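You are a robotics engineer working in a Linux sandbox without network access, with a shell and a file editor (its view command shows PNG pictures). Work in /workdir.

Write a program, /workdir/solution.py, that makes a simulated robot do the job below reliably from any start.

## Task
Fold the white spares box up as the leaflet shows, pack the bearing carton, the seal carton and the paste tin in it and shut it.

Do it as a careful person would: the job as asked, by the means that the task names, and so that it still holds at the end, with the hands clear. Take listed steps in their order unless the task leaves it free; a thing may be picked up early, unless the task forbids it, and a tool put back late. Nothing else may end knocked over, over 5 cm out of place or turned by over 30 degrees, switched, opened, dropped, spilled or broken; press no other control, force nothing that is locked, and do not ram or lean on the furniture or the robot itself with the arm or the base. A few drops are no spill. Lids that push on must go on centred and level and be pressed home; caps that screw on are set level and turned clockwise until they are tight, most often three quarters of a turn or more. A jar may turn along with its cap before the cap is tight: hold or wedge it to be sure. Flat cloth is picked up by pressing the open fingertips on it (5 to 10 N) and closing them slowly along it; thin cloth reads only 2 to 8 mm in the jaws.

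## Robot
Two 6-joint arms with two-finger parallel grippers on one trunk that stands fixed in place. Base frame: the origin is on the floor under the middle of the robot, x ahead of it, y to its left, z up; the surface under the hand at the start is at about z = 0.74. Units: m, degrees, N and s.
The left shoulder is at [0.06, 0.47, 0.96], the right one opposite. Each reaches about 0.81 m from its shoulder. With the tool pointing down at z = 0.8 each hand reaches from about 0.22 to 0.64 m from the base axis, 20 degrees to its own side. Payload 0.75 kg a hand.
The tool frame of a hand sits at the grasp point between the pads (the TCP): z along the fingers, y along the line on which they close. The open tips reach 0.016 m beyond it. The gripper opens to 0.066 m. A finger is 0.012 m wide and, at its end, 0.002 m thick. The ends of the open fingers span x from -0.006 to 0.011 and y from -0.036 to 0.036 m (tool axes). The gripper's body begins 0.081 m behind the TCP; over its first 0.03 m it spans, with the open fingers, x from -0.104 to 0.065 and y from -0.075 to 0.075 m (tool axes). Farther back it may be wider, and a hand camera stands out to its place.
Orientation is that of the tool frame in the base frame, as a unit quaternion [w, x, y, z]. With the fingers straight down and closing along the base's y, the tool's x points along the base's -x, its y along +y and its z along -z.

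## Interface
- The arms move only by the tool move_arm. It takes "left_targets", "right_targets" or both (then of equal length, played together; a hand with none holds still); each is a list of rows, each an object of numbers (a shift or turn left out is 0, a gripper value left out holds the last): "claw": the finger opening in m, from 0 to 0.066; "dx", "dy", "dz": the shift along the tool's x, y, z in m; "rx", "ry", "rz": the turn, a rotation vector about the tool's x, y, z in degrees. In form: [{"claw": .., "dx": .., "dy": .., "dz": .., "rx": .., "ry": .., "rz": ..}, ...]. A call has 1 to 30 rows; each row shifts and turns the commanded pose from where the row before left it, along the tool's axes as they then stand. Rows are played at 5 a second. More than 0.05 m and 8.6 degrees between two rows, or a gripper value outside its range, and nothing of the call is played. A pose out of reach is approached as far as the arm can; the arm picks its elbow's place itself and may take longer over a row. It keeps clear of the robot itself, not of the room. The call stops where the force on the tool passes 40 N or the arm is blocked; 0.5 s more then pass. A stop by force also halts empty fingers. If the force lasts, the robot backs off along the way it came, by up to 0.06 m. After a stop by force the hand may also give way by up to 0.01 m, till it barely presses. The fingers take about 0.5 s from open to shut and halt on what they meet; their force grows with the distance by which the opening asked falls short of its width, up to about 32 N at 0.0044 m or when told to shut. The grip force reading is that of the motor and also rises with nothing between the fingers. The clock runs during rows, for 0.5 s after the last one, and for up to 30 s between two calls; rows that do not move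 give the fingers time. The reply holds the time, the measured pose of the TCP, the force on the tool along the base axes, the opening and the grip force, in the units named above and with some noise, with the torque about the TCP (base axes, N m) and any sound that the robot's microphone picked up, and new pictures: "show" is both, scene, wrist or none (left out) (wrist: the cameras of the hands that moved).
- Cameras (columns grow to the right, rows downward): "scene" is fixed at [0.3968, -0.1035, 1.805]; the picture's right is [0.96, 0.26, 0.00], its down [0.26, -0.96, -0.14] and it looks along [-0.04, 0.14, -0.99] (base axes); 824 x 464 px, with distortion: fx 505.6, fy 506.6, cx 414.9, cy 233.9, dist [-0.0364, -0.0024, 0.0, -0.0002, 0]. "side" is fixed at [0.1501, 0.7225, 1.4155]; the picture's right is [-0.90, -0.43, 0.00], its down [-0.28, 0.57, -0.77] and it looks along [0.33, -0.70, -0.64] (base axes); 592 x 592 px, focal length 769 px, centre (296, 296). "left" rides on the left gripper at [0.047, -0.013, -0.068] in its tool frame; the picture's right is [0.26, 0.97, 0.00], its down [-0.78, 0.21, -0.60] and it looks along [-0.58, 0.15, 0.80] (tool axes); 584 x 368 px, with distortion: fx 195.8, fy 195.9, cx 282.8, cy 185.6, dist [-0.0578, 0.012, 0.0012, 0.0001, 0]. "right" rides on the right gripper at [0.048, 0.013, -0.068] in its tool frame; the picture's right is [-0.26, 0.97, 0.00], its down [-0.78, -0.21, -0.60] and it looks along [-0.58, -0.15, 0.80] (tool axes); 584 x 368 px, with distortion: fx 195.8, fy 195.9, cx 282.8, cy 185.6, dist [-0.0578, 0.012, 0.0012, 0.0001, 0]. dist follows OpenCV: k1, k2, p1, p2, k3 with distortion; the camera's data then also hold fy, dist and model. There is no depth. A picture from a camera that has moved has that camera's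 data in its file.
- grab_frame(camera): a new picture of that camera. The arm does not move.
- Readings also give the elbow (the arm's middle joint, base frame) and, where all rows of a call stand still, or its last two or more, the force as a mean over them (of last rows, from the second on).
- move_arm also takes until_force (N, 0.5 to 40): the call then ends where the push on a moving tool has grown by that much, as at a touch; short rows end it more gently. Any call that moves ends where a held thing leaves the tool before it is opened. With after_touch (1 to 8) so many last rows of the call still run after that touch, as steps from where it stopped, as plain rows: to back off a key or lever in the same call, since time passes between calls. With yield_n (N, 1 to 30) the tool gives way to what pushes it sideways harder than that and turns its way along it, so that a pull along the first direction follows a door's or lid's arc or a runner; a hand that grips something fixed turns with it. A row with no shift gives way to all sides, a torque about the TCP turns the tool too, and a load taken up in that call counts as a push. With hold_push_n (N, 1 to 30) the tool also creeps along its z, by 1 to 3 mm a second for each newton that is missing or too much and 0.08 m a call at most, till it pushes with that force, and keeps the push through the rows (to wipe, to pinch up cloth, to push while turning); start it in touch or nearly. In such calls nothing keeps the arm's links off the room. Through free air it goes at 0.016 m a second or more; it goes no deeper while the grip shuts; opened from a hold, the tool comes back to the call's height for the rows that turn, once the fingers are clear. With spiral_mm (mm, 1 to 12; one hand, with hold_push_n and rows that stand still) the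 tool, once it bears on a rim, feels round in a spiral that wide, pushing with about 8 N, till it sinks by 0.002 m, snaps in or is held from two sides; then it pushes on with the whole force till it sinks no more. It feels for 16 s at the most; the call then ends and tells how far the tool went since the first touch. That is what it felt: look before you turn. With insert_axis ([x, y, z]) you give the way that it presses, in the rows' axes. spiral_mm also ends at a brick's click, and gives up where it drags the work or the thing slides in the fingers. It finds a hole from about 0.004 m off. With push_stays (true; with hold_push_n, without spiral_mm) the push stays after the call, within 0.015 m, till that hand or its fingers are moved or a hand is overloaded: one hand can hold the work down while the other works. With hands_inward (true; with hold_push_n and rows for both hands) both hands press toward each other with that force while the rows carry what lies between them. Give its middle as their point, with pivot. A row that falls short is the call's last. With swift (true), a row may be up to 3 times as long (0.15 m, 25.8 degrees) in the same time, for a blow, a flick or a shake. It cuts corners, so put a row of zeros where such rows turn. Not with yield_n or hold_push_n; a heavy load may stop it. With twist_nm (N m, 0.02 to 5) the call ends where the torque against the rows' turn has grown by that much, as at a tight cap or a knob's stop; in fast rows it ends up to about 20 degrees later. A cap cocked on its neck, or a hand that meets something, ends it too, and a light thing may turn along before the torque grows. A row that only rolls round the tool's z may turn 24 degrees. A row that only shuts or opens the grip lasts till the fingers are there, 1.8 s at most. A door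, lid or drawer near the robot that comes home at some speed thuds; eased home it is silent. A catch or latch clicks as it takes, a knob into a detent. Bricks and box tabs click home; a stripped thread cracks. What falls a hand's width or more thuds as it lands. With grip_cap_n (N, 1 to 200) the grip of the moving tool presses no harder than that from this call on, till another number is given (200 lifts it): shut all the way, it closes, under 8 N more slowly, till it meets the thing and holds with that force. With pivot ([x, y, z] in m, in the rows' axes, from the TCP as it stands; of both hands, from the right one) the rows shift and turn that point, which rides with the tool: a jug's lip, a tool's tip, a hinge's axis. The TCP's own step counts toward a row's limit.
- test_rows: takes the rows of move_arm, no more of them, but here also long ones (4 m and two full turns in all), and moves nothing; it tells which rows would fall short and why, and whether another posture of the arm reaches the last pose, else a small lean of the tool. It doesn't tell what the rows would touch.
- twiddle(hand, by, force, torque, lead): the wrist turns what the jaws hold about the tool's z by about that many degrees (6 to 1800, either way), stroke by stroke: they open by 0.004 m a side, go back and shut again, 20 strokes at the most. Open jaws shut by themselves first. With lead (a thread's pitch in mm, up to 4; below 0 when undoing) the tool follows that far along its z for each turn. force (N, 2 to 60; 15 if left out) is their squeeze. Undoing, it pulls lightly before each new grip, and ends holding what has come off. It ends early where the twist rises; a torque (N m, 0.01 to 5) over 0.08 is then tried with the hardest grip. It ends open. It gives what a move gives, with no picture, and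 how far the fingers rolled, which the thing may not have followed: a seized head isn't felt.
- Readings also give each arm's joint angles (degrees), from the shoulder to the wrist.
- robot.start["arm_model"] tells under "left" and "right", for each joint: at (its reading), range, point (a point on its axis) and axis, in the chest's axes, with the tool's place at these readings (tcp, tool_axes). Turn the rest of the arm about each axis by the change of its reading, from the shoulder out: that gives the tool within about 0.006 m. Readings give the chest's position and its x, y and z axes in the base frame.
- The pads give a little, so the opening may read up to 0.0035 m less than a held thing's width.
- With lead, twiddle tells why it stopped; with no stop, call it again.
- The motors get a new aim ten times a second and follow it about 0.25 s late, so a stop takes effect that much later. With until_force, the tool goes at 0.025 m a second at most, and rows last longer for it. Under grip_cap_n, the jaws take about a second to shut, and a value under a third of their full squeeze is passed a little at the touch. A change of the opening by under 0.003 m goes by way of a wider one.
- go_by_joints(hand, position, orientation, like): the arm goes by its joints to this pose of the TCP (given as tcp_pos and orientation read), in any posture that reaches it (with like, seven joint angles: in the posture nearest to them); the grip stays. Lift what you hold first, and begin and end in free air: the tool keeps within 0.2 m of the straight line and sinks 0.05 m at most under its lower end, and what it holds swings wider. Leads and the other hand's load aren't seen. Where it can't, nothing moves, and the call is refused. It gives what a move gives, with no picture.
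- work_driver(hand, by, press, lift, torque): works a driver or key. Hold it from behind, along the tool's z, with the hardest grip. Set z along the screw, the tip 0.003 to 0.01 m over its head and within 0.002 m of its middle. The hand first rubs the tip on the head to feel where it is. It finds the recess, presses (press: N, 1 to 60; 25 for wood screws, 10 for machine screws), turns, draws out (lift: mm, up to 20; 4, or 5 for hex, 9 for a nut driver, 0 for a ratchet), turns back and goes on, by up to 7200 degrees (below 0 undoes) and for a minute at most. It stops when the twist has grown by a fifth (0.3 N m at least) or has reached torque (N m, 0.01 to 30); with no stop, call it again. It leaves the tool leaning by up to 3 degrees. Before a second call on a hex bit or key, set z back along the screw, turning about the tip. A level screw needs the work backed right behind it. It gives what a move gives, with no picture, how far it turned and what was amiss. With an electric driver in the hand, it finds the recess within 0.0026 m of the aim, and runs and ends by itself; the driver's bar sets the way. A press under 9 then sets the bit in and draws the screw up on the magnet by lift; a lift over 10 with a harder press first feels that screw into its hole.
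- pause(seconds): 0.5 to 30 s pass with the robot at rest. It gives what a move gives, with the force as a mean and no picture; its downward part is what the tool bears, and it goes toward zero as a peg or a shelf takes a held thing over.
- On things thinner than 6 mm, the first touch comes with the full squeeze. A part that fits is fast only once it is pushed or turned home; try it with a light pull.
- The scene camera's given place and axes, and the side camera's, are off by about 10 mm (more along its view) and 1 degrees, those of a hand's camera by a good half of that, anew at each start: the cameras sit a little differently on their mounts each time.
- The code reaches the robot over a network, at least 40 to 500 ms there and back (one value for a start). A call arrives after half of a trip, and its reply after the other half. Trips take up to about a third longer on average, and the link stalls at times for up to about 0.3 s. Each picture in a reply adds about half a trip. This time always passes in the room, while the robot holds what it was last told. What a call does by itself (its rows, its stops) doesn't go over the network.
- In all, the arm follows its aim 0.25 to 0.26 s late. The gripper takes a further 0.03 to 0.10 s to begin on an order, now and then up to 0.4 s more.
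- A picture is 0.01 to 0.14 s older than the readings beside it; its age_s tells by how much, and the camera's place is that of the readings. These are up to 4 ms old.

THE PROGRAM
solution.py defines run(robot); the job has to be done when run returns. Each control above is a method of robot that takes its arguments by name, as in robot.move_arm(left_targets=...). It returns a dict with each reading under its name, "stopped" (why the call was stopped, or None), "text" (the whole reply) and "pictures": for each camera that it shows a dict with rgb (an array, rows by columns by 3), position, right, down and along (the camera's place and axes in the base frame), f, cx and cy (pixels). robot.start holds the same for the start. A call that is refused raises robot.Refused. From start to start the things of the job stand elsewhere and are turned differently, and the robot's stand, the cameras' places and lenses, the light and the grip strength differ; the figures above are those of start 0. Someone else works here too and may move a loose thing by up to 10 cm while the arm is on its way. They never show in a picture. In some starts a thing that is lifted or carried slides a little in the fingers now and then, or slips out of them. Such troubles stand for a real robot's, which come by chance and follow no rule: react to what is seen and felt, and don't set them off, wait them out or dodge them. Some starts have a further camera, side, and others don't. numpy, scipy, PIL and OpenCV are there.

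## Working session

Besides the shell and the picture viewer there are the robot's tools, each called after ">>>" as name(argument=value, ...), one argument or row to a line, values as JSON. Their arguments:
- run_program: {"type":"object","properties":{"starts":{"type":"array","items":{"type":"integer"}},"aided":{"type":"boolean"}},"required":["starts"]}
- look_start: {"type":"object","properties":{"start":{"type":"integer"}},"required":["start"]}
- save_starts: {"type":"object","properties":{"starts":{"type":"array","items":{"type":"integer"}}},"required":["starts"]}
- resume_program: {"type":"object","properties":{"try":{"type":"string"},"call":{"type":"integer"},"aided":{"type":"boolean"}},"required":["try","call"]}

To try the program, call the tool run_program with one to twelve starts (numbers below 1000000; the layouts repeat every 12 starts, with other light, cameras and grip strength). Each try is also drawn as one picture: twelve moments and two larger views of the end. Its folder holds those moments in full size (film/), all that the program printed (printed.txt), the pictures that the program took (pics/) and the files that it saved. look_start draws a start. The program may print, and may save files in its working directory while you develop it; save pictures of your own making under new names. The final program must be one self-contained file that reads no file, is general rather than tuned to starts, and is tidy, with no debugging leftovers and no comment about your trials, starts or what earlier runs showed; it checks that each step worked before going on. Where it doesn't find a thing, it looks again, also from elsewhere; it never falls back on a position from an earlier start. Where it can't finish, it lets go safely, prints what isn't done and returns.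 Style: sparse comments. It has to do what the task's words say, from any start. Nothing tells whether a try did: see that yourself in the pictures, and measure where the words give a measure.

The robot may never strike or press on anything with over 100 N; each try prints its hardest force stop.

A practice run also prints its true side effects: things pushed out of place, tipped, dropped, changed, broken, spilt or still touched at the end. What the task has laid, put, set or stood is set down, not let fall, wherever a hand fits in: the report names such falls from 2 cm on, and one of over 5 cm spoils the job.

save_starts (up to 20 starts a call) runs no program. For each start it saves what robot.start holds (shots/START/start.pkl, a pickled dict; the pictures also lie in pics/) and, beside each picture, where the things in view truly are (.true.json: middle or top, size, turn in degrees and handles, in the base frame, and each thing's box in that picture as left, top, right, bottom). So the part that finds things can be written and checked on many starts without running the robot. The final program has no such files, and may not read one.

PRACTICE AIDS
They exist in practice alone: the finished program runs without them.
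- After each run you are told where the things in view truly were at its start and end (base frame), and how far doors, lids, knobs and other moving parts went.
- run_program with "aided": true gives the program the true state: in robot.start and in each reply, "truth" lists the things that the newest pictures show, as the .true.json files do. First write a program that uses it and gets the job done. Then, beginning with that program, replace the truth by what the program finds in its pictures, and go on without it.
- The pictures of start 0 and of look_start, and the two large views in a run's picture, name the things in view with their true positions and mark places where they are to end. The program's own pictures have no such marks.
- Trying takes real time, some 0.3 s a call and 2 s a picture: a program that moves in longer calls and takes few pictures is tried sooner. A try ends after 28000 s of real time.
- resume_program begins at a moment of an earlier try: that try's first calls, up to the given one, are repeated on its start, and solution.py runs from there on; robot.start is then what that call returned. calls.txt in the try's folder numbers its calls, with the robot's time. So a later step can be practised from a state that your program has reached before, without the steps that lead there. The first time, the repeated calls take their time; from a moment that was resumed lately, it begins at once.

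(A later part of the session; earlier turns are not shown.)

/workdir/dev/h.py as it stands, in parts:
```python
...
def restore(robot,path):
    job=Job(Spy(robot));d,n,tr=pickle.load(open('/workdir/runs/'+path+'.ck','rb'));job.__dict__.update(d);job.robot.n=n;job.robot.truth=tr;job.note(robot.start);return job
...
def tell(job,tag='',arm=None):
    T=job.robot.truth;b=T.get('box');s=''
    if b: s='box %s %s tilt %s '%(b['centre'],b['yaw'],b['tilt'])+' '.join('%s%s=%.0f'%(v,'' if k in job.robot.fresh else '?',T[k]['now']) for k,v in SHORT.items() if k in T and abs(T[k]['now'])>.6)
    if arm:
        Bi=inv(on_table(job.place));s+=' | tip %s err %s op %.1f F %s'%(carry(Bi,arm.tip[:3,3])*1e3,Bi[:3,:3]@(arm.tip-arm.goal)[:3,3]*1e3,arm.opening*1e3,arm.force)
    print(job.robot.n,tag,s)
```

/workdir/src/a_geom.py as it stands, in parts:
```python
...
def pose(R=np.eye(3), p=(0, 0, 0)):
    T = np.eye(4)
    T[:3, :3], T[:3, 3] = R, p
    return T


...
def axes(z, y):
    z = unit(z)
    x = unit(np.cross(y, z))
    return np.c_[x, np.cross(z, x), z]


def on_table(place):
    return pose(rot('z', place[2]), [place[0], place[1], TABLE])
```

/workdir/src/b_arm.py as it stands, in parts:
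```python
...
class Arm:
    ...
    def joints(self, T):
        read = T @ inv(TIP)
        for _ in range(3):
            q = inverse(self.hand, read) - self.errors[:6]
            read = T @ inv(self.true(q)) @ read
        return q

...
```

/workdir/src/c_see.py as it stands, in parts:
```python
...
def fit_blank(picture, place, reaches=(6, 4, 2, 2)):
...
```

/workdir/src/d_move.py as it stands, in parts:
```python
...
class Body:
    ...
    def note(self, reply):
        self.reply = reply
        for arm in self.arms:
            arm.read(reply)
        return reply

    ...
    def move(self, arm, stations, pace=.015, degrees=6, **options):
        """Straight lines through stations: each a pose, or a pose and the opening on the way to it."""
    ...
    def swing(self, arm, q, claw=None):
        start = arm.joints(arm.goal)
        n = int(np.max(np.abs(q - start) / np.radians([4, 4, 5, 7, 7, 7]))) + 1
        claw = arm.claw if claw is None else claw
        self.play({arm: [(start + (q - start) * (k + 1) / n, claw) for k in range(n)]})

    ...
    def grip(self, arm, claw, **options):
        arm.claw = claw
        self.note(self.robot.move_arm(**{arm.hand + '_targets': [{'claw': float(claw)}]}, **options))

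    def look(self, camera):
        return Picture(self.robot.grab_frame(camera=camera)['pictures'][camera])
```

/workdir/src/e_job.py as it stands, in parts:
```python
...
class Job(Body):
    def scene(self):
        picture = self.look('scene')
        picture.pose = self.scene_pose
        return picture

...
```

>>> run_program(
  starts=[4],
  aided=true,
)

```text
start 4: the program ran to its end; ended at 184 s after 116 calls; force stops 0; side effects: none; picture: runs/005_start4/film.png
truly, at the start (base frame, m): white spares box middle [0.407, -0.038, 0.741], turned -168.0 degrees; bearing carton middle [0.426, 0.224, 0.749], turned -112.0 degrees; white spares box inside top [0.408, -0.04, 0.743], turned -168.0 degrees; seal carton middle [0.584, 0.336, 0.749], turned 152.0 degrees; paste tin middle [0.33, 0.27, 0.749], turned -89.0 degrees; white spares box right side middle [0.297, -0.061, 0.741], turned to 0.0 degrees (shut 90.0, open 0.0); white spares box right front ear middle [0.276, 0.044, 0.741], turned to -0.0 degrees (shut 90.0, open 0.0); white spares box front wall middle [0.385, 0.067, 0.741], turned to -0.0 degrees (shut 90.0, open 0.0); white spares box right back ear middle [0.319, -0.165, 0.741], turned to 0.0 degrees (shut 90.0, open 0.0); white spares box wall top middle [0.379, 0.095, 0.741], turned to -0.0 degrees (shut 90.0, open 0.0); white spares box inner wall middle [0.374, 0.123, 0.741], turned to -0.0 degrees (shut 90.0, open 0.0); white spares box back wall middle [0.429, -0.143, 0.741], turned to -0.0 degrees (shut 90.0, open 0.0); white spares box left side middle [0.517, -0.015, 0.741], turned to 0.0 degrees (shut 90.0, open 0.0); white spares box left front ear middle [0.495, 0.09, 0.741], turned to -0.0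 degrees (shut 90.0, open 0.0); white spares box right lid wing middle [0.351, -0.267, 0.741], turned to 0.0 degrees (shut 90.0, open 0.0); white spares box left back ear middle [0.539, -0.119, 0.741], turned to 0.0 degrees (shut 90.0, open 0.0)
truly, at the end (base frame, m): white spares box middle [0.411, -0.042, 0.741], turned -168.0 degrees; bearing carton middle [0.426, 0.224, 0.749], turned -112.0 degrees; white spares box inside top [0.411, -0.043, 0.743], turned -168.0 degrees; seal carton middle [0.584, 0.336, 0.749], turned 152.0 degrees; paste tin middle [0.33, 0.27, 0.749], turned -89.0 degrees; push cap middle [0.4, -0.555, 0.746], turned -90.0 degrees; bumper roller middle [0.355, -0.63, 0.749], turned -90.0 degrees; white spares box lid flap middle [0.473, -0.342, 0.741], turned to 0.0 degrees (shut 90.0, open 0.0); white spares box right lid wing middle [0.355, -0.27, 0.742], turned to 0.0 degrees (shut 90.0, open 0.0); push cap middle [0.49, -0.555, 0.746], turned -90.0 degrees; axle nut middle [0.445, -0.615, 0.747], turned -90.0 degrees; white spares box lid middle [0.454, -0.247, 0.741], turned to -0.0 degrees (shut 90.0, open 0.0); axle spacer middle [0.355, -0.705, 0.744], turned -90.0 degrees; sealed bearing middle [0.445, -0.69, 0.744], turned -90.0 degrees; white spares box right back ear middle [0.323, -0.169, 0.742], turned to 0.0 degrees (shut 90.0, open 0.0); drive wheel middle [0.56, -0.65, 0.761], turned -90.0 degrees
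truly, parts that move: white spares box right side turns from 90 (shut) to 0 (open) degrees: 0 at the start, 0 to 0 on the way, 0 at the end; white spares box right front ear turns from 90 (shut) to 0 (open) degrees: -0 at the start, -0 to -0 on the way, 0 at the end; white spares box front wall turns from 90 (shut) to 0 (open) degrees: -0 at the start, -0 to -0 on the way, 0 at the end; white spares box right back ear turns from 90 (shut) to 0 (open) degrees: 0 at the start, 0 to 0 on the way, 0 at the end; white spares box wall top turns from 90 (shut) to 0 (open) degrees: -0 at the start, -0 to -0 on the way, -0 at the end; white spares box inner wall turns from 90 (shut) to 0 (open) degrees: -0 at the start, -0 to -0 on the way, -0 at the end; white spares box back wall turns from 90 (shut) to 0 (open) degrees: -0 at the start, -0 to 0.1 on the way, 0 at the end; white spares box left side turns from 90 (shut) to 0 (open) degrees: 0 at the start, 0 to 0 on the way, 0 at the end
 20) box [0.407, -0.038, 0.741] -168.0 tilt 0  | tip [40.1 19.8 19.3] err [ 0.1 -0.2 -0.7] op 0.0 F [-9.1  9.5  2.8]
96 (30, 0, 20) box [0.407, -0.038, 0.741] -168.0 tilt 0  | tip [30.4 19.6 17.9] err [ 0.4 -0.4 -2.1] op 0.0 F [ 10.3 -10.7  -4.8]
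97 (20, 0, 20) box [0.407, -0.038, 0.741] -168.0 tilt 0  | tip [20.6 19.8 18.3] err [ 0.6 -0.2 -1.8] op 0.0 F [  9.  -11.   -4.9]
98 (10, 0, 20) box [0.407, -0.038, 0.741] -168.0 tilt 0  | tip [10.3 19.9 17.5] err [ 0.3 -0.1 -2.6] op 0.0 F [  9.8 -11.6  -5.6]
99 (0, 0, 20) box [0.407, -0.038, 0.741] -168.0 tilt 0  | tip [ 0.6 20.  18.1] err [ 0.6  0.  -1.9] op 0.0 F [  8.6 -11.   -4.9]
100 (0, 0, 30) box [0.407, -0.038, 0.741] -168.0 tilt 0  | tip [-0.6 20.9 26.8] err [-0.6  0.9 -3.3] op 0.0 F [ 5.8 -7.6 -5.4]
101 (0, 0, 40) box [0.407, -0.038, 0.741] -168.0 tilt 0  | tip [-1.1 20.9 35.9] err [-1.1  0.9 -4.1] op 0.0 F [ 5.6 -6.9 -5.9]
102 (0, 0, 50) box [0.407, -0.038, 0.741] -168.0 tilt 0  | tip [-1.7 21.3 44.8] err [-1.7  1.3 -5.3] op 0.0 F [ 4.1 -5.9 -5.4]
103 (0, 30, 30) box [0.407, -0.038, 0.741] -168.0 tilt 0  | tip [-0.1 49.8 27.9] err [-0.1 -0.2 -2.1] op 0.0 F [  7.1 -11.   -5. ]
104 (0, 0, 30) box [0.407, -0.038, 0.741] -168.0 tilt 0  | tip [ 0.  20.1 28.5] err [ 0.   0.1 -1.5] op 0.0 F [-7.7 10.7  2.4]
105 (0, 0, 15) box [0.407, -0.038, 0.741] -168.0 tilt 0  | tip [-0.6 20.8 13.5] err [-0.6  0.7 -1.5] op 0.0 F [ 0.8 -0.9  3. ]
106 settle box [0.407, -0.038, 0.741] -168.0 tilt 0  | tip [-0.8 20.3 12.8] err [-0.8  0.3 -2.3] op 0.0 F [  8.3 -10.7  -4.8]
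107 settle box [0.407, -0.038, 0.741] -168.0 tilt 0  | tip [-0.6 20.8 13.8] err [-0.6  0.8 -1.3] op 0.0 F [-1.3  1.1 -4.9]
108 settle box [0.407, -0.038, 0.741] -168.0 tilt 0  | tip [-0.7 19.1 15.5] err [-0.7 -0.9  0.3] op 0.0 F [-1.9  2.4 -6.5]
109 down box [0.407, -0.038, 0.741] -168.0 tilt 0  | tip [-1.3 20.5  6.9] err [-1.3  0.5 -1.1] op 0.0 F [ 0.5 -1.4  3.7]
110 down box [0.408, -0.038, 0.741] -168.0 tilt 0  | tip [-0.8 20.1  5.7] err [-0.8  0.1  1.7] op 0.0 F [-2.3  1.4  5.5]
111 down box [0.408, -0.039, 0.741] -168.0 tilt 0  | tip [-0.2 19.3  5.6] err [-0.2 -0.7  3.5] op 0.0 F [-2.9  3.   7.7]
112 down box [0.409, -0.039, 0.741] -168.0 tilt 0  | tip [ 0.1 18.9  5.5] err [ 0.1 -1.1  5.5] op 0.0 F [-3.4  4.  10.1]
113 down box [0.411, -0.041, 0.741] -168.0 tilt 0  | tip [ 1.  16.4  5.5] err [ 1.  -3.6  8.4] op 0.0 F [-8.   8.2 12. ]
114 down box [0.412, -0.043, 0.741] -168.0 tilt 0  | tip [ 2.3 14.5  5.6] err [ 2.3 -5.5 11.6] op 0.0 F [-7.8  9.1 11.8]
```

```bash
cd /workdir; sed 's/box.*tilt 0//' runs/005_start4/printed.txt; tail -1 runs/005_start4/calls.txt
```

```text
blank [ 0.4 -0.   0.2] 0.6738466024398804 0.9923076923076923
left 48 241 0.32
left 48 129 0.3
left 48 181 0.3
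left 48 183 0.3
left 48 142 0.3
left 48 281 0.31
left 48 351 0.34
[-0.1 -0.  -0.2  1.2 -2.8  2.9 -0.2 -0.1 -0.1] [-42.7   6.1  -1.8   0.1   0.1   0.3] [-0.8  0.2  0.6] [-0.2 -0.5  3. ]
right 48 260 0.26
right 48 65 0.27
right 48 94 0.3
right 48 184 0.35
right 47 106 0.38
right 48 266 0.39
right 48 284 0.4
[ 0.3 -0.  -0.7 -0.4 -0.4 -2.1  0.2  0.2  0.3] [-31.9   8.2  -1.8   0.5  -0.2  -0.1] [-0.2  0.5  0.2] [-1.3  4.7  4.2]
CHECKPOINT cal call 62 t 102.4
63 up   | tip [ -0.9 -41.1  60.2] err [-0.9 -1.1  0.1] op 0.0 F [-7.7 -7.6  1.3]
64 (0, 0, 20)   | tip [ -0.1 -39.6  19.1] err [-0.1  0.4 -0.9] op 0.0 F [-0.3 -0.2  2.9]
65 (10, 0, 20)   | tip [  9.7 -39.4  19. ] err [-0.3  0.6 -1. ] op 0.0 F [-8.3 -9.3  2.1]
66 (20, 0, 20)   | tip [ 20.4 -40.5  19.8] err [ 0.4 -0.5 -0.2] op 0.0 F [-9.6 -9.1  1.4]
67 (30, 0, 20)   | tip [ 30.6 -40.8  18.6] err [ 0.6 -0.8 -1.4] op 0.0 F [-10.3 -10.5   2.4]
68 (40, 0, 20)   | tip [ 40.9 -40.7  18.8] err [ 0.9 -0.7 -1.2] op 0.0 F [-10.7  -9.9   2. ]
69 (30, 0, 20)   | tip [ 31.4 -40.2  18.5] err [ 1.4 -0.2 -1.5] op 0.0 F [11.8 10.3 -3.9]
70 (20, 0, 20)   | tip [ 21.2 -39.8  19.1] err [ 1.2  0.2 -0.9] op 0.0 F [10.4  9.5 -3.8]
71 (10, 0, 20)   | tip [ 11.3 -40.1  18.8] err [ 1.3 -0.1 -1.2] op 0.0 F [10.1  9.6 -4.4]
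72 (0, 0, 20)   | tip [  1.2 -40.2  20.1] err [ 1.2 -0.2  0. ] op 0.0 F [10.3  8.8 -4.7]
73 (0, 0, 30)   | tip [  0.2 -40.5  29. ] err [ 0.2 -0.5 -1.1] op 0.0 F [ 6.8  8.3 -4.7]
74 (0, 0, 40)   | tip [  0.4 -38.7  39.1] err [ 0.4  1.3 -0.9] op 0.0 F [-1.  -1.6 -6.2]
75 (0, 0, 50)   | tip [ -0.6 -38.5  49.4] err [-0.6  1.5 -0.6] op 0.0 F [-2.2 -0.2 -4.7]
76 (0, 30, 30)   | tip [  0.9 -10.9  28.5] err [ 0.9 -0.9 -1.5] op 0.0 F [-8.  -9.9  2. ]
77 (0, 0, 30)   | tip [  0.8 -39.4  29.3] err [ 0.8  0.6 -0.7] op 0.0 F [ 9.1  9.7 -4.4]
78 (0, 0, 15)   | tip [  1.4 -40.3  14.1] err [ 1.4 -0.3 -0.9] op 0.0 F [0.7 0.9 3. ]
79 settle   | tip [ -1.4 -41.4  13.1] err [-1.4 -1.4 -2. ] op 0.0 F [ 4.3  4.5 -4.5]
80 settle   | tip [ -0.6 -40.5  14.7] err [-0.6 -0.5 -0.4] op 0.0 F [ 6.8  6.7 -4.4]
81 settle   | tip [ -0.5 -40.2  15.1] err [-0.5 -0.2 -0. ] op 0.0 F [ 3.9  2.4 -4.8]
82 down   | tip [ -0.2 -40.    7. ] err [-0.2 -0.  -1. ] op 0.0 F [1.7 1.1 3.5]
83 down   | tip [  1.7 -38.9   4.1] err [1.7 1.1 0.1] op 0.0 F [-8.1 -8.   2.8]
84 down   | tip [  1.9 -37.8   3. ] err [1.9 2.2 1. ] op 0.0 F [ 4.9  3.3 10.6]
85 down   | tip [  1.9 -37.8   3. ] err [1.9 2.2 3. ] op 0.0 F [-1.2 -1.8 10.4]
86 down   | tip [  2.  -37.8   3. ] err [2.  2.2 6. ] op 0.0 F [-2.8 -2.9 11.7]
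87 down   | tip [  2.8 -37.5   3.2] err [2.8 2.5 9.2] op 0.0 F [ 0.  -0.8 15.8]
90 up   | tip [-0.8 22.  59.6] err [-0.8  2.  -0.4] op 0.0 F [-7.4  9.1  2. ]
91 (0, 0, 20)   | tip [-2.2 19.9 18.5] err [-2.2 -0.1 -1.6] op 0.0 F [-1.6  2.6  3.9]
92 (10, 0, 20)   | tip [ 9.4 19.5 19.5] err [-0.6 -0.5 -0.6] op 0.0 F [-8.3 10.3  2.5]
93 (20, 0, 20)   | tip [19.  19.3 19.4] err [-1.  -0.7 -0.6] op 0.0 F [-8.7 10.4  2. ]
94 (30, 0, 20)   | tip [29.  19.9 18.5] err [-1.  -0.1 -1.5] op 0.0 F [-9.7 10.2  2.8]
95 (40, 0, 20)   | tip [40.1 19.8 19.3] err [ 0.1 -0.2 -0.7] op 0.0 F [-9.1  9.5  2.8]
96 (30, 0, 20)   | tip [30.4 19.6 17.9] err [ 0.4 -0.4 -2.1] op 0.0 F [ 10.3 -10.7  -4.8]
97 (20, 0, 20)   | tip [20.6 19.8 18.3] err [ 0.6 -0.2 -1.8] op 0.0 F [  9.  -11.   -4.9]
98 (10, 0, 20)   | tip [10.3 19.9 17.5] err [ 0.3 -0.1 -2.6] op 0.0 F [  9.8 -11.6  -5.6]
99 (0, 0, 20)   | tip [ 0.6 20.  18.1] err [ 0.6  0.  -1.9] op 0.0 F [  8.6 -11.   -4.9]
100 (0, 0, 30)   | tip [-0.6 20.9 26.8] err [-0.6  0.9 -3.3] op 0.0 F [ 5.8 -7.6 -5.4]
101 (0, 0, 40)   | tip [-1.1 20.9 35.9] err [-1.1  0.9 -4.1] op 0.0 F [ 5.6 -6.9 -5.9]
102 (0, 0, 50)   | tip [-1.7 21.3 44.8] err [-1.7  1.3 -5.3] op 0.0 F [ 4.1 -5.9 -5.4]
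103 (0, 30, 30)   | tip [-0.1 49.8 27.9] err [-0.1 -0.2 -2.1] op 0.0 F [  7.1 -11.   -5. ]
104 (0, 0, 30)   | tip [ 0.  20.1 28.5] err [ 0.   0.1 -1.5] op 0.0 F [-7.7 10.7  2.4]
105 (0, 0, 15)   | tip [-0.6 20.8 13.5] err [-0.6  0.7 -1.5] op 0.0 F [ 0.8 -0.9  3. ]
106 settle   | tip [-0.8 20.3 12.8] err [-0.8  0.3 -2.3] op 0.0 F [  8.3 -10.7  -4.8]
107 settle   | tip [-0.6 20.8 13.8] err [-0.6  0.8 -1.3] op 0.0 F [-1.3  1.1 -4.9]
108 settle   | tip [-0.7 19.1 15.5] err [-0.7 -0.9  0.3] op 0.0 F [-1.9  2.4 -6.5]
109 down   | tip [-1.3 20.5  6.9] err [-1.3  0.5 -1.1] op 0.0 F [ 0.5 -1.4  3.7]
110 down   | tip [-0.8 20.1  5.7] err [-0.8  0.1  1.7] op 0.0 F [-2.3  1.4  5.5]
111 down   | tip [-0.2 19.3  5.6] err [-0.2 -0.7  3.5] op 0.0 F [-2.9  3.   7.7]
112 down   | tip [ 0.1 18.9  5.5] err [ 0.1 -1.1  5.5] op 0.0 F [-3.4  4.  10.1]
113 down   | tip [ 1.  16.4  5.5] err [ 1.  -3.6  8.4] op 0.0 F [-8.   8.2 12. ]
114 down   | tip [ 2.3 14.5  5.6] err [ 2.3 -5.5 11.6] op 0.0 F [-7.8  9.1 11.8]
116 184.2 s move_arm
```

```bash
cd /workdir && cat >> dev/h.py <<'EOF'
import sys
if os.path.basename(os.path.dirname(os.getcwd()))=='runs': sys.stdout=open('log.txt','w',buffering=1)
def flap_pose(j,arm,hinge,out,sgn):
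    """returns f(u,z,tilt,claw,which): finger A (inner) tip at u,z ; tilt>0 leans hand inward"""
    B=on_table(j.place);o=np.array([*out,0.]);H=np.array([*hinge,0.])*MM
    def f(u,z,tilt,claw,which=-1,along=0,lean=0):
        t=np.radians(tilt);y=o*np.cos(t)+np.array([0,0,np.sin(t)]);zz=o*np.sin(t)-np.array([0,0,np.cos(t)])
        a=np.cross([0,0,1],o);l=np.radians(lean);zz=zz*np.cos(l)+a*np.sin(l)
        p=H+o*u*MM+[0,0,z*MM]-which*y*claw*MM/2+a*along*MM
        return (B@pose(axes(zz,y*sgn),p),claw*MM)
    return f
EOF
cat > solution.py <<'EOF'
import sys; sys.path.insert(0,'/workdir/dev')
from h import *
def run(robot):
    j=restore(robot,'005_start4/cal'); a=j.right
    f=flap_pose(j,a,(-83,-225),(-1,0),1)
    print(np.degrees(a.joints(f(-10,30,-3,58)[0])))
    j.swing(a,a.joints(f(-10,120,-3,58)[0]),.058); j.look('right'); print(j.robot.fresh)
    j.move(a,[f(-10,15,-3,58)]); j.move(a,[f(-10,-2,-3,58)],pace=.004); tell(j,'down',a)
    for c in (54,50): j.move(a,[f(-10,-2,-3,c)]); tell(j,'close',a)
    w=41.6
    for th in (10,20,30,40,50):
        t=np.radians(th);A=-9+th*.1;E=np.array([w*np.cos(t)-A,w*np.sin(t)])
        j.move(a,[f(A,-2,np.degrees(np.arctan2(E[1],E[0]))-3,norm(E)-1.5)],degrees=2); tell(j,'lift %d'%th,a)
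    p=j.look('side');j.look('right')
    j.move(a,[f(A,-2,42,56)]*3); tell(j,'open',a)
    for k in range(3): j.note(j.robot.pause(seconds=3)); tell(j,'wait',a)
    j.move(a,[f(A,40,30,56)]); tell(j,'up',a)
EOF
```

```text
(no output)
```

>>> resume_program(
  try="005_start4",
  call=62,
  aided=true,
)

```text
start 4: the program ran to its end; ended at 138 s after 18 calls; force stops 0; side effects: none; picture: runs/006_start4/film.png
truly, at the start (base frame, m): white spares box middle [0.407, -0.038, 0.741], turned -168.0 degrees; bearing carton middle [0.426, 0.224, 0.749], turned -112.0 degrees; white spares box inside top [0.408, -0.04, 0.743], turned -168.0 degrees; seal carton middle [0.584, 0.336, 0.749], turned 152.0 degrees; paste tin middle [0.33, 0.27, 0.749], turned -89.0 degrees; white spares box right side middle [0.297, -0.061, 0.741], turned to 0.0 degrees (shut 90.0, open 0.0); white spares box right front ear middle [0.276, 0.044, 0.741], turned to -0.0 degrees (shut 90.0, open 0.0); white spares box front wall middle [0.385, 0.067, 0.741], turned to -0.0 degrees (shut 90.0, open 0.0); white spares box right back ear middle [0.319, -0.165, 0.741], turned to 0.0 degrees (shut 90.0, open 0.0); white spares box wall top middle [0.379, 0.095, 0.741], turned to -0.0 degrees (shut 90.0, open 0.0); white spares box inner wall middle [0.374, 0.123, 0.741], turned to -0.0 degrees (shut 90.0, open 0.0); white spares box back wall middle [0.429, -0.143, 0.741], turned to -0.0 degrees (shut 90.0, open 0.0); white spares box left side middle [0.517, -0.015, 0.741], turned to 0.0 degrees (shut 90.0, open 0.0); white spares box left front ear middle [0.495, 0.09, 0.741], turned to -0.0 degrees (shut 90.0, open 0.0); white spares box right lid wing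 middle [0.351, -0.267, 0.741], turned to 0.0 degrees (shut 90.0, open 0.0); white spares box left back ear middle [0.539, -0.119, 0.741], turned to 0.0 degrees (shut 90.0, open 0.0)
truly, at the end (base frame, m): white spares box middle [0.411, -0.036, 0.742], turned -168.0 degrees; bearing carton middle [0.426, 0.224, 0.749], turned -112.0 degrees; white spares box inside top [0.412, -0.038, 0.743], turned -168.0 degrees; seal carton middle [0.584, 0.336, 0.749], turned 152.0 degrees; paste tin middle [0.33, 0.27, 0.749], turned -89.0 degrees; white spares box right lid wing middle [0.355, -0.265, 0.742], turned to 0.9 degrees (shut 90.0, open 0.0); white spares box lid middle [0.453, -0.241, 0.741], turned to 0.1 degrees (shut 90.0, open 0.0); white spares box right back ear middle [0.323, -0.164, 0.742], turned to 0.0 degrees (shut 90.0, open 0.0); white spares box lid flap middle [0.473, -0.337, 0.742], turned to 0.2 degrees (shut 90.0, open 0.0); white spares box back wall middle [0.433, -0.142, 0.742], turned to -0.1 degrees (shut 90.0, open 0.0); white spares box left lid wing middle [0.554, -0.224, 0.742], turned to 0.1 degrees (shut 90.0, open 0.0); white spares box right side middle [0.302, -0.059, 0.742], turned to 0.0 degrees (shut 90.0, open 0.0); white spares box left back ear middle [0.543, -0.118, 0.742], turned to -0.0 degrees (shut 90.0, open 0.0); white spares box left side middle [0.521, -0.014, 0.742], turned to 0.0 degrees (shut 90.0, open 0.0); push cap middle [0.49, -0.555, 0.746], turned -90.0 degrees; white spares box right front ear middle [0.28, 0.046, 0.742], turned to 0.0 degrees (shut 90.0, open 0.0)
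truly, parts that move: white spares box right side turns from 90 (shut) to 0 (open) degrees: 0 at the start, 0 to 0 on the way, 0 at the end; white spares box right front ear turns from 90 (shut) to 0 (open) degrees: -0 at the start, -0 to -0 on the way, 0 at the end; white spares box front wall turns from 90 (shut) to 0 (open) degrees: -0 at the start, -0 to -0 on the way, -0 at the end; white spares box right back ear turns from 90 (shut) to 0 (open) degrees: 0 at the start, 0 to 0 on the way, 0 at the end; white spares box wall top turns from 90 (shut) to 0 (open) degrees: -0 at the start, -0 to -0 on the way, -0 at the end; white spares box inner wall turns from 90 (shut) to 0 (open) degrees: -0 at the start, -0 to -0 on the way, -0 at the end; white spares box back wall turns from 90 (shut) to 0 (open) degrees: -0 at the start, -0.1 to -0 on the way, -0.1 at the end; white spares box left side turns from 90 (shut) to 0 (open) degrees: 0 at the start, 0 to 0 on the way, 0 at the end
```

```bash
cd /workdir; d=$(ls -d runs/* | tail -1); echo $d; cat $d/log.txt; tail -1 $d/calls.txt; ls $d/pics
```

```text
runs/006_start4
[ 33.8  19.8 122.6  -2.1  35.5 -63.7]
{'box', 'left lid wing', 'right front ear', 'push cap', 'back wall', 'right back ear', 'lid', 'left side', 'bearing carton', 'right side', 'seal carton', 'paste tin', 'right lid wing', 'inside', 'left back ear', 'lid flap'}
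66 down box [0.407, -0.038, 0.741] -168.0 tilt 0  | tip [ -99.8 -223.6    1.7] err [2.2 1.4 5.2] op 58.7 F [-0.5 -1.1 17.6]
67 close box [0.407, -0.038, 0.741] -168.0 tilt 0  | tip [-100.7 -223.7    1.3] err [-0.8  1.3  4.7] op 56.1 F [-17.5  -8.5  18.4]
68 close box [0.407, -0.038, 0.742] -168.0 tilt 0  | tip [ -99.3 -223.5    1.5] err [-1.3  1.5  4.8] op 52.0 F [-17.5  -7.3  19.6]
69 lift 10 box [0.412, -0.036, 0.742] -168.0 tilt 0 Wn=1 | tip [ -94.7 -223.3    4.8] err [4.2 1.7 4.5] op 47.8 F [-3.8 -1.5  7.5]
70 lift 20 box [0.412, -0.036, 0.742] -168.0 tilt 0 Wn=1 | tip [ -93.4 -223.5    8. ] err [5.2 1.5 4.2] op 46.5 F [-6.9 -4.7  6.4]
71 lift 30 box [0.412, -0.036, 0.742] -168.0 tilt 0 Wn=1 | tip [ -92.7 -223.6   11.6] err [5.1 1.4 4.6] op 45.3 F [-6.4 -2.7  7.3]
72 lift 40 box [0.412, -0.036, 0.742] -168.0 tilt 0 Wn=1 | tip [ -91.1 -223.9   14.4] err [5.4 1.1 4.4] op 43.2 F [-7.2 -2.6  8.2]
73 lift 50 box [0.411, -0.036, 0.742] -168.0 tilt 0 Wn=1 | tip [ -89.4 -223.8   17.3] err [5.2 1.2 4.7] op 42.1 F [-6.8 -3.1  9.6]
76 open box [0.411, -0.036, 0.742] -168.0 tilt 0 Wn=1 | tip [ -94.7 -223.8   21.4] err [5.1 1.2 4.6] op 55.2 F [11.3  3.8  0.7]
77 wait box [0.411, -0.036, 0.742] -168.0 tilt 0 Wn=1 | tip [ -94.8 -223.8   21.6] err [5.  1.2 4.8] op 55.7 F [ 9.9  3.7 -0.8]
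78 wait box [0.411, -0.036, 0.742] -168.0 tilt 0 Wn=1 | tip [ -95.1 -223.7   21.7] err [4.7 1.3 4.9] op 55.9 F [ 6.2  2.5 -0.7]
79 wait box [0.411, -0.036, 0.742] -168.0 tilt 0 Wn=1 | tip [ -95.3 -223.5   21.9] err [4.5 1.5 5.2] op 55.9 F [ 5.3  1.4 -1.9]
80 up box [0.411, -0.036, 0.742] -168.0 tilt 0 Wn=1 | tip [-100.1 -225.1   54.5] err [ 3.1 -0.1  0.4] op 55.9 F [ 8.9  4.  -3.9]
80 137.6 s move_arm
079_scene.json
079_scene.png
081_right.json
081_right.png
094_side.json
094_side.png
095_right.json
095_right.png
```

```bash
cd /workdir; cat > dev/mont.py <<'EOF'
"""mont.py run cam1,cam2 cols width [first last]"""
import sys,glob,cv2,numpy as np,os
d=sorted(glob.glob('/workdir/runs/*'))[-1] if sys.argv[1]=='-' else glob.glob('/workdir/runs/*'+sys.argv[1])[0]
cams=sys.argv[2].split(',');cols=int(sys.argv[3]);W=int(sys.argv[4])
fs=[f for f in sorted(glob.glob(d+'/pics/*.png'),key=lambda f:int(os.path.basename(f).split('_')[0])) if f[:-4].split('_')[-1] in cams]
if len(sys.argv)>5: fs=eval('fs[%s]'%sys.argv[5]) if ':' in sys.argv[5] else [fs[int(k)] for k in sys.argv[5].split(',')]
ims=[]
for f in fs:
    im=cv2.imread(f)
    if os.environ.get('CROP') and f[:-4].split('_')[-1] in('side','scene'):
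        a,b,c,e=map(int,os.environ['CROP'].split(','));im=im[b:e,a:c]
    im=cv2.resize(im,(W,W*im.shape[0]//im.shape[1]),interpolation=cv2.INTER_CUBIC if W>im.shape[1] else cv2.INTER_AREA)
    cv2.putText(im,os.path.basename(f)[:-4],(3,14),0,.5,(0,0,255),1);ims.append(im)
H=max(i.shape[0] for i in ims);ims=[np.pad(i,((0,H-i.shape[0]),(0,0),(0,0))) for i in ims]
while len(ims)%cols: ims.append(ims[0]*0)
cv2.imwrite('/workdir/my/a.png',np.vstack([np.hstack(ims[k:k+cols]) for k in range(0,len(ims),cols)]));print(len(fs))
EOF
python3 dev/mont.py - side,right 2 700 1:
```

```text
2
```

View /workdir/my/a.png

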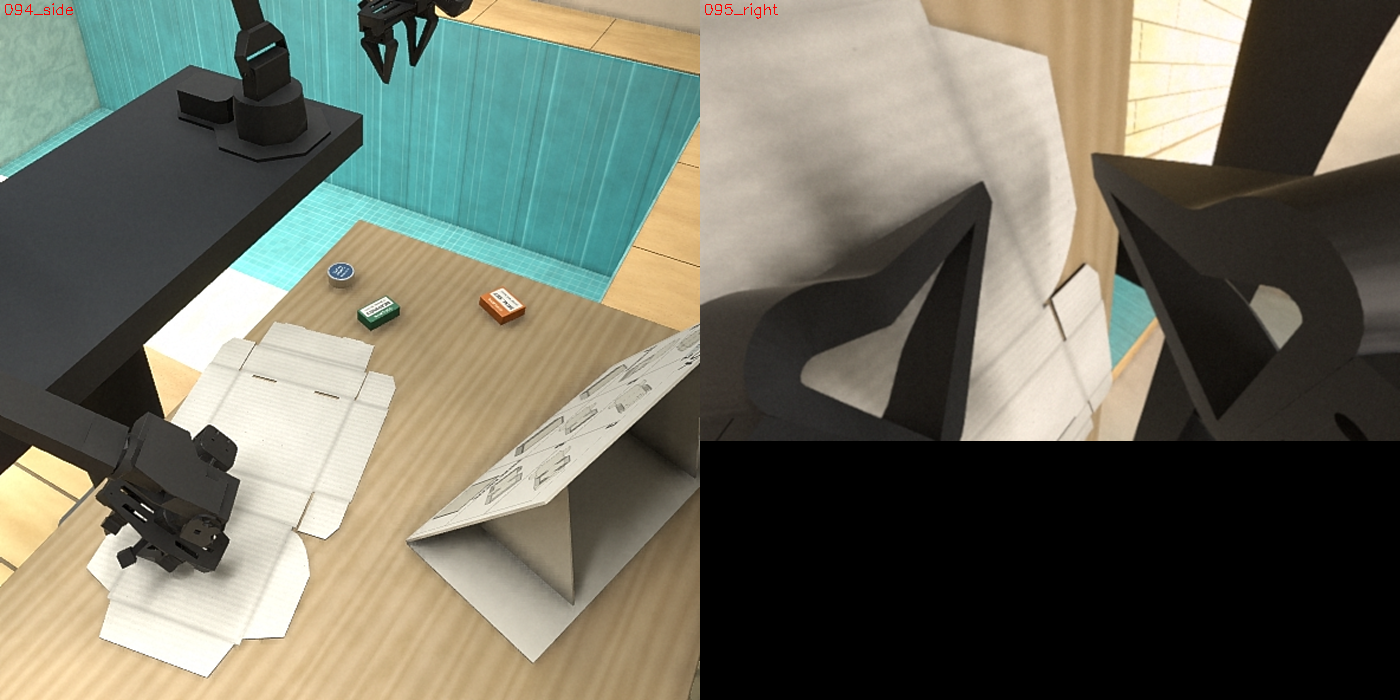

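```bash
cd /workdir && cat > solution.py <<'EOF'
import sys; sys.path.insert(0,'/workdir/dev')
from h import *
def run(robot):
    j=restore(robot,'005_start4/cal'); a=j.right
    f=flap_pose(j,a,(-83,-225),(-1,0),1)
    j.swing(a,a.joints(f(-17,120,-3,64)[0]),.064); j.look('right')
    j.move(a,[f(-17,15,-3,64)]); j.move(a,[f(-17,1,-3,64)],pace=.004); tell(j,'down',a)
    for c in (58,54,50): j.move(a,[f(-17+(64-c)/2,1,-3,c)]); tell(j,'close',a)
    w=41.6
    for th in (10,20,30,40,50):
        t=np.radians(th);A=-10+th*.15;E=np.array([w*np.cos(t)-A,w*np.sin(t)])
        j.move(a,[f(A,1,np.degrees(np.arctan2(E[1],E[0]))-3,norm(E)-1.5)],degrees=2); tell(j,'lift %d'%th,a)
    p=j.look('side');j.look('right')
    j.move(a,[f(A,1,42,56)]*3); tell(j,'open',a)
    for k in range(3): j.note(j.robot.pause(seconds=3)); tell(j,'wait',a)
    j.move(a,[f(A,40,30,56)]); tell(j,'up',a)
EOF
cat > dev/l <<'EOF'
#!/bin/bash
# last n logs
for d in $(ls -dt /workdir/runs/* | sort | tail -${1:-1}); do echo "== $d"; cat $d/log.txt; done; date
EOF
chmod +x dev/l
```

```text
(no output)
```

>>> resume_program(
  try="005_start4",
  call=62,
  aided=true,
)

```text
start 4: the program ran to its end; ended at 137 s after 19 calls; force stops 0; side effects: none; picture: runs/007_start4/film.png
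truly, at the start (base frame, m): white spares box middle [0.407, -0.038, 0.741], turned -168.0 degrees; bearing carton middle [0.426, 0.224, 0.749], turned -112.0 degrees; white spares box inside top [0.408, -0.04, 0.743], turned -168.0 degrees; seal carton middle [0.584, 0.336, 0.749], turned 152.0 degrees; paste tin middle [0.33, 0.27, 0.749], turned -89.0 degrees; white spares box right side middle [0.297, -0.061, 0.741], turned to 0.0 degrees (shut 90.0, open 0.0); white spares box right front ear middle [0.276, 0.044, 0.741], turned to -0.0 degrees (shut 90.0, open 0.0); white spares box front wall middle [0.385, 0.067, 0.741], turned to -0.0 degrees (shut 90.0, open 0.0); white spares box right back ear middle [0.319, -0.165, 0.741], turned to 0.0 degrees (shut 90.0, open 0.0); white spares box wall top middle [0.379, 0.095, 0.741], turned to -0.0 degrees (shut 90.0, open 0.0); white spares box inner wall middle [0.374, 0.123, 0.741], turned to -0.0 degrees (shut 90.0, open 0.0); white spares box back wall middle [0.429, -0.143, 0.741], turned to -0.0 degrees (shut 90.0, open 0.0); white spares box left side middle [0.517, -0.015, 0.741], turned to 0.0 degrees (shut 90.0, open 0.0); white spares box left front ear middle [0.495, 0.09, 0.741], turned to -0.0 degrees (shut 90.0, open 0.0); white spares box right lid wing middle [0.351, -0.267, 0.741], turned to 0.0 degrees (shut 90.0, open 0.0); white spares box left back ear middle [0.539, -0.119, 0.741], turned to 0.0 degrees (shut 90.0, open 0.0)
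truly, at the end (base frame, m): white spares box middle [0.411, -0.036, 0.742], turned -168.0 degrees; bearing carton middle [0.426, 0.224, 0.749], turned -112.0 degrees; white spares box inside top [0.411, -0.038, 0.743], turned -168.0 degrees; seal carton middle [0.584, 0.336, 0.749], turned 152.0 degrees; paste tin middle [0.33, 0.27, 0.749], turned -89.0 degrees; white spares box right lid wing middle [0.357, -0.265, 0.742], turned to 1.4 degrees (shut 90.0, open 0.0); white spares box lid middle [0.455, -0.24, 0.741], turned to 0.0 degrees (shut 90.0, open 0.0); white spares box right back ear middle [0.324, -0.164, 0.742], turned to 0.0 degrees (shut 90.0, open 0.0); white spares box lid flap middle [0.476, -0.336, 0.742], turned to 0.2 degrees (shut 90.0, open 0.0); white spares box back wall middle [0.434, -0.141, 0.742], turned to -0.0 degrees (shut 90.0, open 0.0); white spares box left lid wing middle [0.555, -0.222, 0.742], turned to 0.0 degrees (shut 90.0, open 0.0); white spares box right side middle [0.301, -0.06, 0.742], turned to 0.0 degrees (shut 90.0, open 0.0); white spares box left back ear middle [0.543, -0.116, 0.742], turned to -0.0 degrees (shut 90.0, open 0.0); push cap middle [0.49, -0.555, 0.746], turned -90.0 degrees; white spares box left side middle [0.521, -0.012, 0.742], turned to -0.0 degrees (shut 90.0, open 0.0); white spares box right front ear middle [0.279, 0.045, 0.742], turned to 0.0 degrees (shut 90.0, open 0.0)
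truly, parts that move: white spares box right side turns from 90 (shut) to 0 (open) degrees: 0 at the start, 0 to 0 on the way, 0 at the end; white spares box right front ear turns from 90 (shut) to 0 (open) degrees: -0 at the start, -0 to -0 on the way, 0 at the end; white spares box front wall turns from 90 (shut) to 0 (open) degrees: -0 at the start, -0 to -0 on the way, -0 at the end; white spares box right back ear turns from 90 (shut) to 0 (open) degrees: 0 at the start, 0 to 0 on the way, 0 at the end; white spares box wall top turns from 90 (shut) to 0 (open) degrees: -0 at the start, -0 to -0 on the way, -0 at the end; white spares box inner wall turns from 90 (shut) to 0 (open) degrees: -0 at the start, -0 to -0 on the way, -0 at the end; white spares box back wall turns from 90 (shut) to 0 (open) degrees: -0 at the start, -0.1 to -0 on the way, -0 at the end; white spares box left side turns from 90 (shut) to 0 (open) degrees: 0 at the start, 0 to 0 on the way, -0 at the end
```

```bash
cd /workdir; dev/l;python3 dev/mont.py - side,right 2 600 1:
```

```text
== /workdir/runs/007_start4
66 down box [0.407, -0.038, 0.741] -168.0 tilt 0  | tip [ -95.8 -223.8    1.9] err [2.1 1.2 2.6] op 66.0 F [ 1.4  1.2 10.7]
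67 close box [0.407, -0.038, 0.741] -168.0 tilt 0  | tip [ -98.6 -224.     1.1] err [-0.7  1.   1.6] op 59.6 F [-4.5 -2.2 15.2]
68 close box [0.407, -0.038, 0.742] -168.0 tilt 0  | tip [ -98.3 -223.9    1.2] err [-0.3  1.1  1.6] op 55.4 F [-3.7  1.  12. ]
69 close box [0.407, -0.038, 0.742] -168.0 tilt 0  | tip [ -97.7 -224.4    1.1] err [0.2 0.6 1.4] op 52.2 F [-1.   0.3 12.4]
70 lift 10 box [0.41, -0.037, 0.742] -168.0 tilt 0 Wn=1 | tip [ -96.2 -224.     5. ] err [2.4 1.  1.8] op 48.8 F [-6.4 -3.3  1.9]
71 lift 20 box [0.41, -0.037, 0.742] -168.0 tilt 0 Wn=1 | tip [ -96.4 -224.4    8.5] err [2.3 0.6 1.8] op 46.7 F [-8.2 -3.4  2.5]
72 lift 30 box [0.41, -0.036, 0.742] -168.0 tilt 0 Wn=1 | tip [ -95.  -224.2   11.5] err [3.1 0.8 1.5] op 44.4 F [-7.1 -4.7  4.3]
73 lift 40 box [0.41, -0.036, 0.742] -168.0 tilt 0 Wn=1 | tip [ -94.  -224.2   15.1] err [3.  0.8 2. ] op 42.6 F [-8.3 -3.5  4.5]
74 lift 50 box [0.41, -0.036, 0.742] -168.0 tilt 0 Wn=1 | tip [ -91.9 -224.4   17.9] err [3.5 0.6 2.2] op 41.4 F [-8.1 -4.7  6.3]
77 open box [0.411, -0.036, 0.742] -168.0 tilt 0 Wn=1 | tip [ -97.4 -224.5   22.2] err [3.9 0.5 2.4] op 56.4 F [10.2  5.6 -4.2]
78 wait box [0.411, -0.036, 0.742] -168.0 tilt 0 Wn=1 | tip [ -97.9 -224.6   22.4] err [3.4 0.4 2.7] op 56.4 F [ 8.7  4.1 -4.4]
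79 wait box [0.411, -0.036, 0.742] -168.0 tilt 0 Wn=1 | tip [ -98.2 -224.7   22.5] err [3.1 0.2 2.8] op 56.4 F [ 6.4  3.4 -4.2]
80 wait box [0.411, -0.036, 0.742] -168.0 tilt 0 Wn=1 | tip [ -98.3 -224.6   22.9] err [3.1 0.4 3.1] op 56.4 F [ 5.5  2.4 -3.8]
81 up box [0.411, -0.036, 0.742] -168.0 tilt 0 Wn=1 | tip [-102.6 -225.6   54.8] err [ 2.2 -0.6  0.7] op 56.4 F [10.   4.6 -3.9]
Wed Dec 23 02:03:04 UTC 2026
2
```

```bash
cd /workdir && sed -i "s/ op %.1f F %s'/ op %.1f g %.0f F %s'/; s/arm.opening\*1e3,arm.force/arm.opening*1e3,job.reply[arm.hand+'_gripper_force'],arm.force.round()/; s/s='box %s %s tilt %s '%(b\['centre'\],b\['yaw'\],b\['tilt'\])/s='box %d,%d,%d %d t%s '%(*np.round(np.array(b['centre'])*1e3-[0,0,740]),b['yaw']%360-180,b['tilt'])/" dev/h.py && cat > solution.py <<'EOF'
import sys; sys.path.insert(0,'/workdir/dev')
from h import *
def run(robot):
    j=restore(robot,'005_start4/cal'); a=j.right
    for cap in (8,16):
        f=flap_pose(j,a,(-83,-225),(-1,0),1)
        j.swing(a,a.joints(f(-17,120,-3,64)[0]),.064); j.look('right')
        j.move(a,[f(-17,15,-3,64)]); j.move(a,[f(-17,0,-3,64)],pace=.004); tell(j,'down',a)
        j.grip(a,0.,grip_cap_n=cap); tell(j,'close',a); j.look('right')
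        c=a.opening*1e3;A=41.6-c-1
        for th in (-1,1,3,6,10,20,30,40):
            j.move(a,[(f(A,-2,th,a.opening*1e3)[0],0.)],degrees=2); tell(j,'lift %d'%th,a)
        j.look('right')
        j.move(a,[f(A,1,40,60)]*3); tell(j,'open',a)
        for k in range(2): j.note(j.robot.pause(seconds=3)); tell(j,'wait',a)
        j.move(a,[f(A,60,30,60)]); tell(j,'up',a)
        if j.robot.truth['right lid wing']['now']>4: break
        j.place,_=fit_blank(j.scene(),j.place)
EOF
```

```text
(no output)
```

>>> resume_program(
  try="005_start4",
  call=62,
  aided=true,
)

```text
start 4: the program ran to its end; ended at 172 s after 40 calls; force stops 0; side effects: none; picture: runs/008_start4/film.png
truly, at the start (base frame, m): white spares box middle [0.407, -0.038, 0.741], turned -168.0 degrees; bearing carton middle [0.426, 0.224, 0.749], turned -112.0 degrees; white spares box inside top [0.408, -0.04, 0.743], turned -168.0 degrees; seal carton middle [0.584, 0.336, 0.749], turned 152.0 degrees; paste tin middle [0.33, 0.27, 0.749], turned -89.0 degrees; white spares box right side middle [0.297, -0.061, 0.741], turned to 0.0 degrees (shut 90.0, open 0.0); white spares box right front ear middle [0.276, 0.044, 0.741], turned to -0.0 degrees (shut 90.0, open 0.0); white spares box front wall middle [0.385, 0.067, 0.741], turned to -0.0 degrees (shut 90.0, open 0.0); white spares box right back ear middle [0.319, -0.165, 0.741], turned to 0.0 degrees (shut 90.0, open 0.0); white spares box wall top middle [0.379, 0.095, 0.741], turned to -0.0 degrees (shut 90.0, open 0.0); white spares box inner wall middle [0.374, 0.123, 0.741], turned to -0.0 degrees (shut 90.0, open 0.0); white spares box back wall middle [0.429, -0.143, 0.741], turned to -0.0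 degrees (shut 90.0, open 0.0); white spares box left side middle [0.517, -0.015, 0.741], turned to 0.0 degrees (shut 90.0, open 0.0); white spares box left front ear middle [0.495, 0.09, 0.741], turned to -0.0 degrees (shut 90.0, open 0.0); white spares box right lid wing middle [0.351, -0.267, 0.741], turned to 0.0 degrees (shut 90.0, open 0.0); white spares box left back ear middle [0.539, -0.119, 0.741], turned to 0.0 degrees (shut 90.0, open 0.0)
truly, at the end (base frame, m): white spares box middle [0.447, -0.019, 0.742], turned -167.0 degrees; bearing carton middle [0.426, 0.224, 0.749], turned -112.0 degrees; white spares box inside top [0.447, -0.021, 0.743], turned -167.0 degrees; seal carton middle [0.584, 0.336, 0.749], turned 152.0 degrees; paste tin middle [0.33, 0.27, 0.749], turned -89.0 degrees; white spares box right lid wing middle [0.397, -0.25, 0.741], turned to 0.0 degrees (shut 90.0, open 0.0); white spares box right back ear middle [0.363, -0.149, 0.742], turned to 0.3 degrees (shut 90.0, open 0.0); white spares box lid middle [0.495, -0.223, 0.741], turned to 0.0 degrees (shut 90.0, open 0.0); white spares box lid flap middle [0.518, -0.318, 0.742], turned to 0.8 degrees (shut 90.0, open 0.0); white spares box back wall middle [0.472, -0.124, 0.742], turned to -0.0 degrees (shut 90.0, open 0.0); white spares box right side middle [0.338, -0.045, 0.742], turned to 0.3 degrees (shut 90.0, open 0.0); white spares box left lid wing middle [0.595, -0.203, 0.742], turned to 0.4 degrees (shut 90.0, open 0.0); white spares box left back ear middle [0.581, -0.097, 0.742], turned to 0.0 degrees (shut 90.0, open 0.0); push cap middle [0.49, -0.555, 0.746], turned -90.0 degrees; white spares box left side middle [0.556, 0.007, 0.742], turned to -0.0 degrees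 (shut 90.0, open 0.0); white spares box right front ear middle [0.313, 0.059, 0.742], turned to 0.1 degrees (shut 90.0, open 0.0)
truly, parts that move: white spares box right side turns from 90 (shut) to 0 (open) degrees: 0 at the start, 0 to 0.3 on the way, 0.3 at the end; white spares box right front ear turns from 90 (shut) to 0 (open) degrees: -0 at the start, -0 to 0.1 on the way, 0.1 at the end; white spares box front wall turns from 90 (shut) to 0 (open) degrees: -0 at the start, -0 to -0 on the way, -0 at the end; white spares box right back ear turns from 90 (shut) to 0 (open) degrees: 0 at the start, 0 to 0.3 on the way, 0.3 at the end; white spares box wall top turns from 90 (shut) to 0 (open) degrees: -0 at the start, -0 to -0 on the way, -0 at the end; white spares box inner wall turns from 90 (shut) to 0 (open) degrees: -0 at the start, -0 to -0 on the way, -0 at the end; white spares box back wall turns from 90 (shut) to 0 (open) degrees: -0 at the start, -0.2 to -0 on the way, -0 at the end; white spares box left side turns from 90 (shut) to 0 (open) degrees: 0 at the start, 0 to 0 on the way, -0 at the end
```

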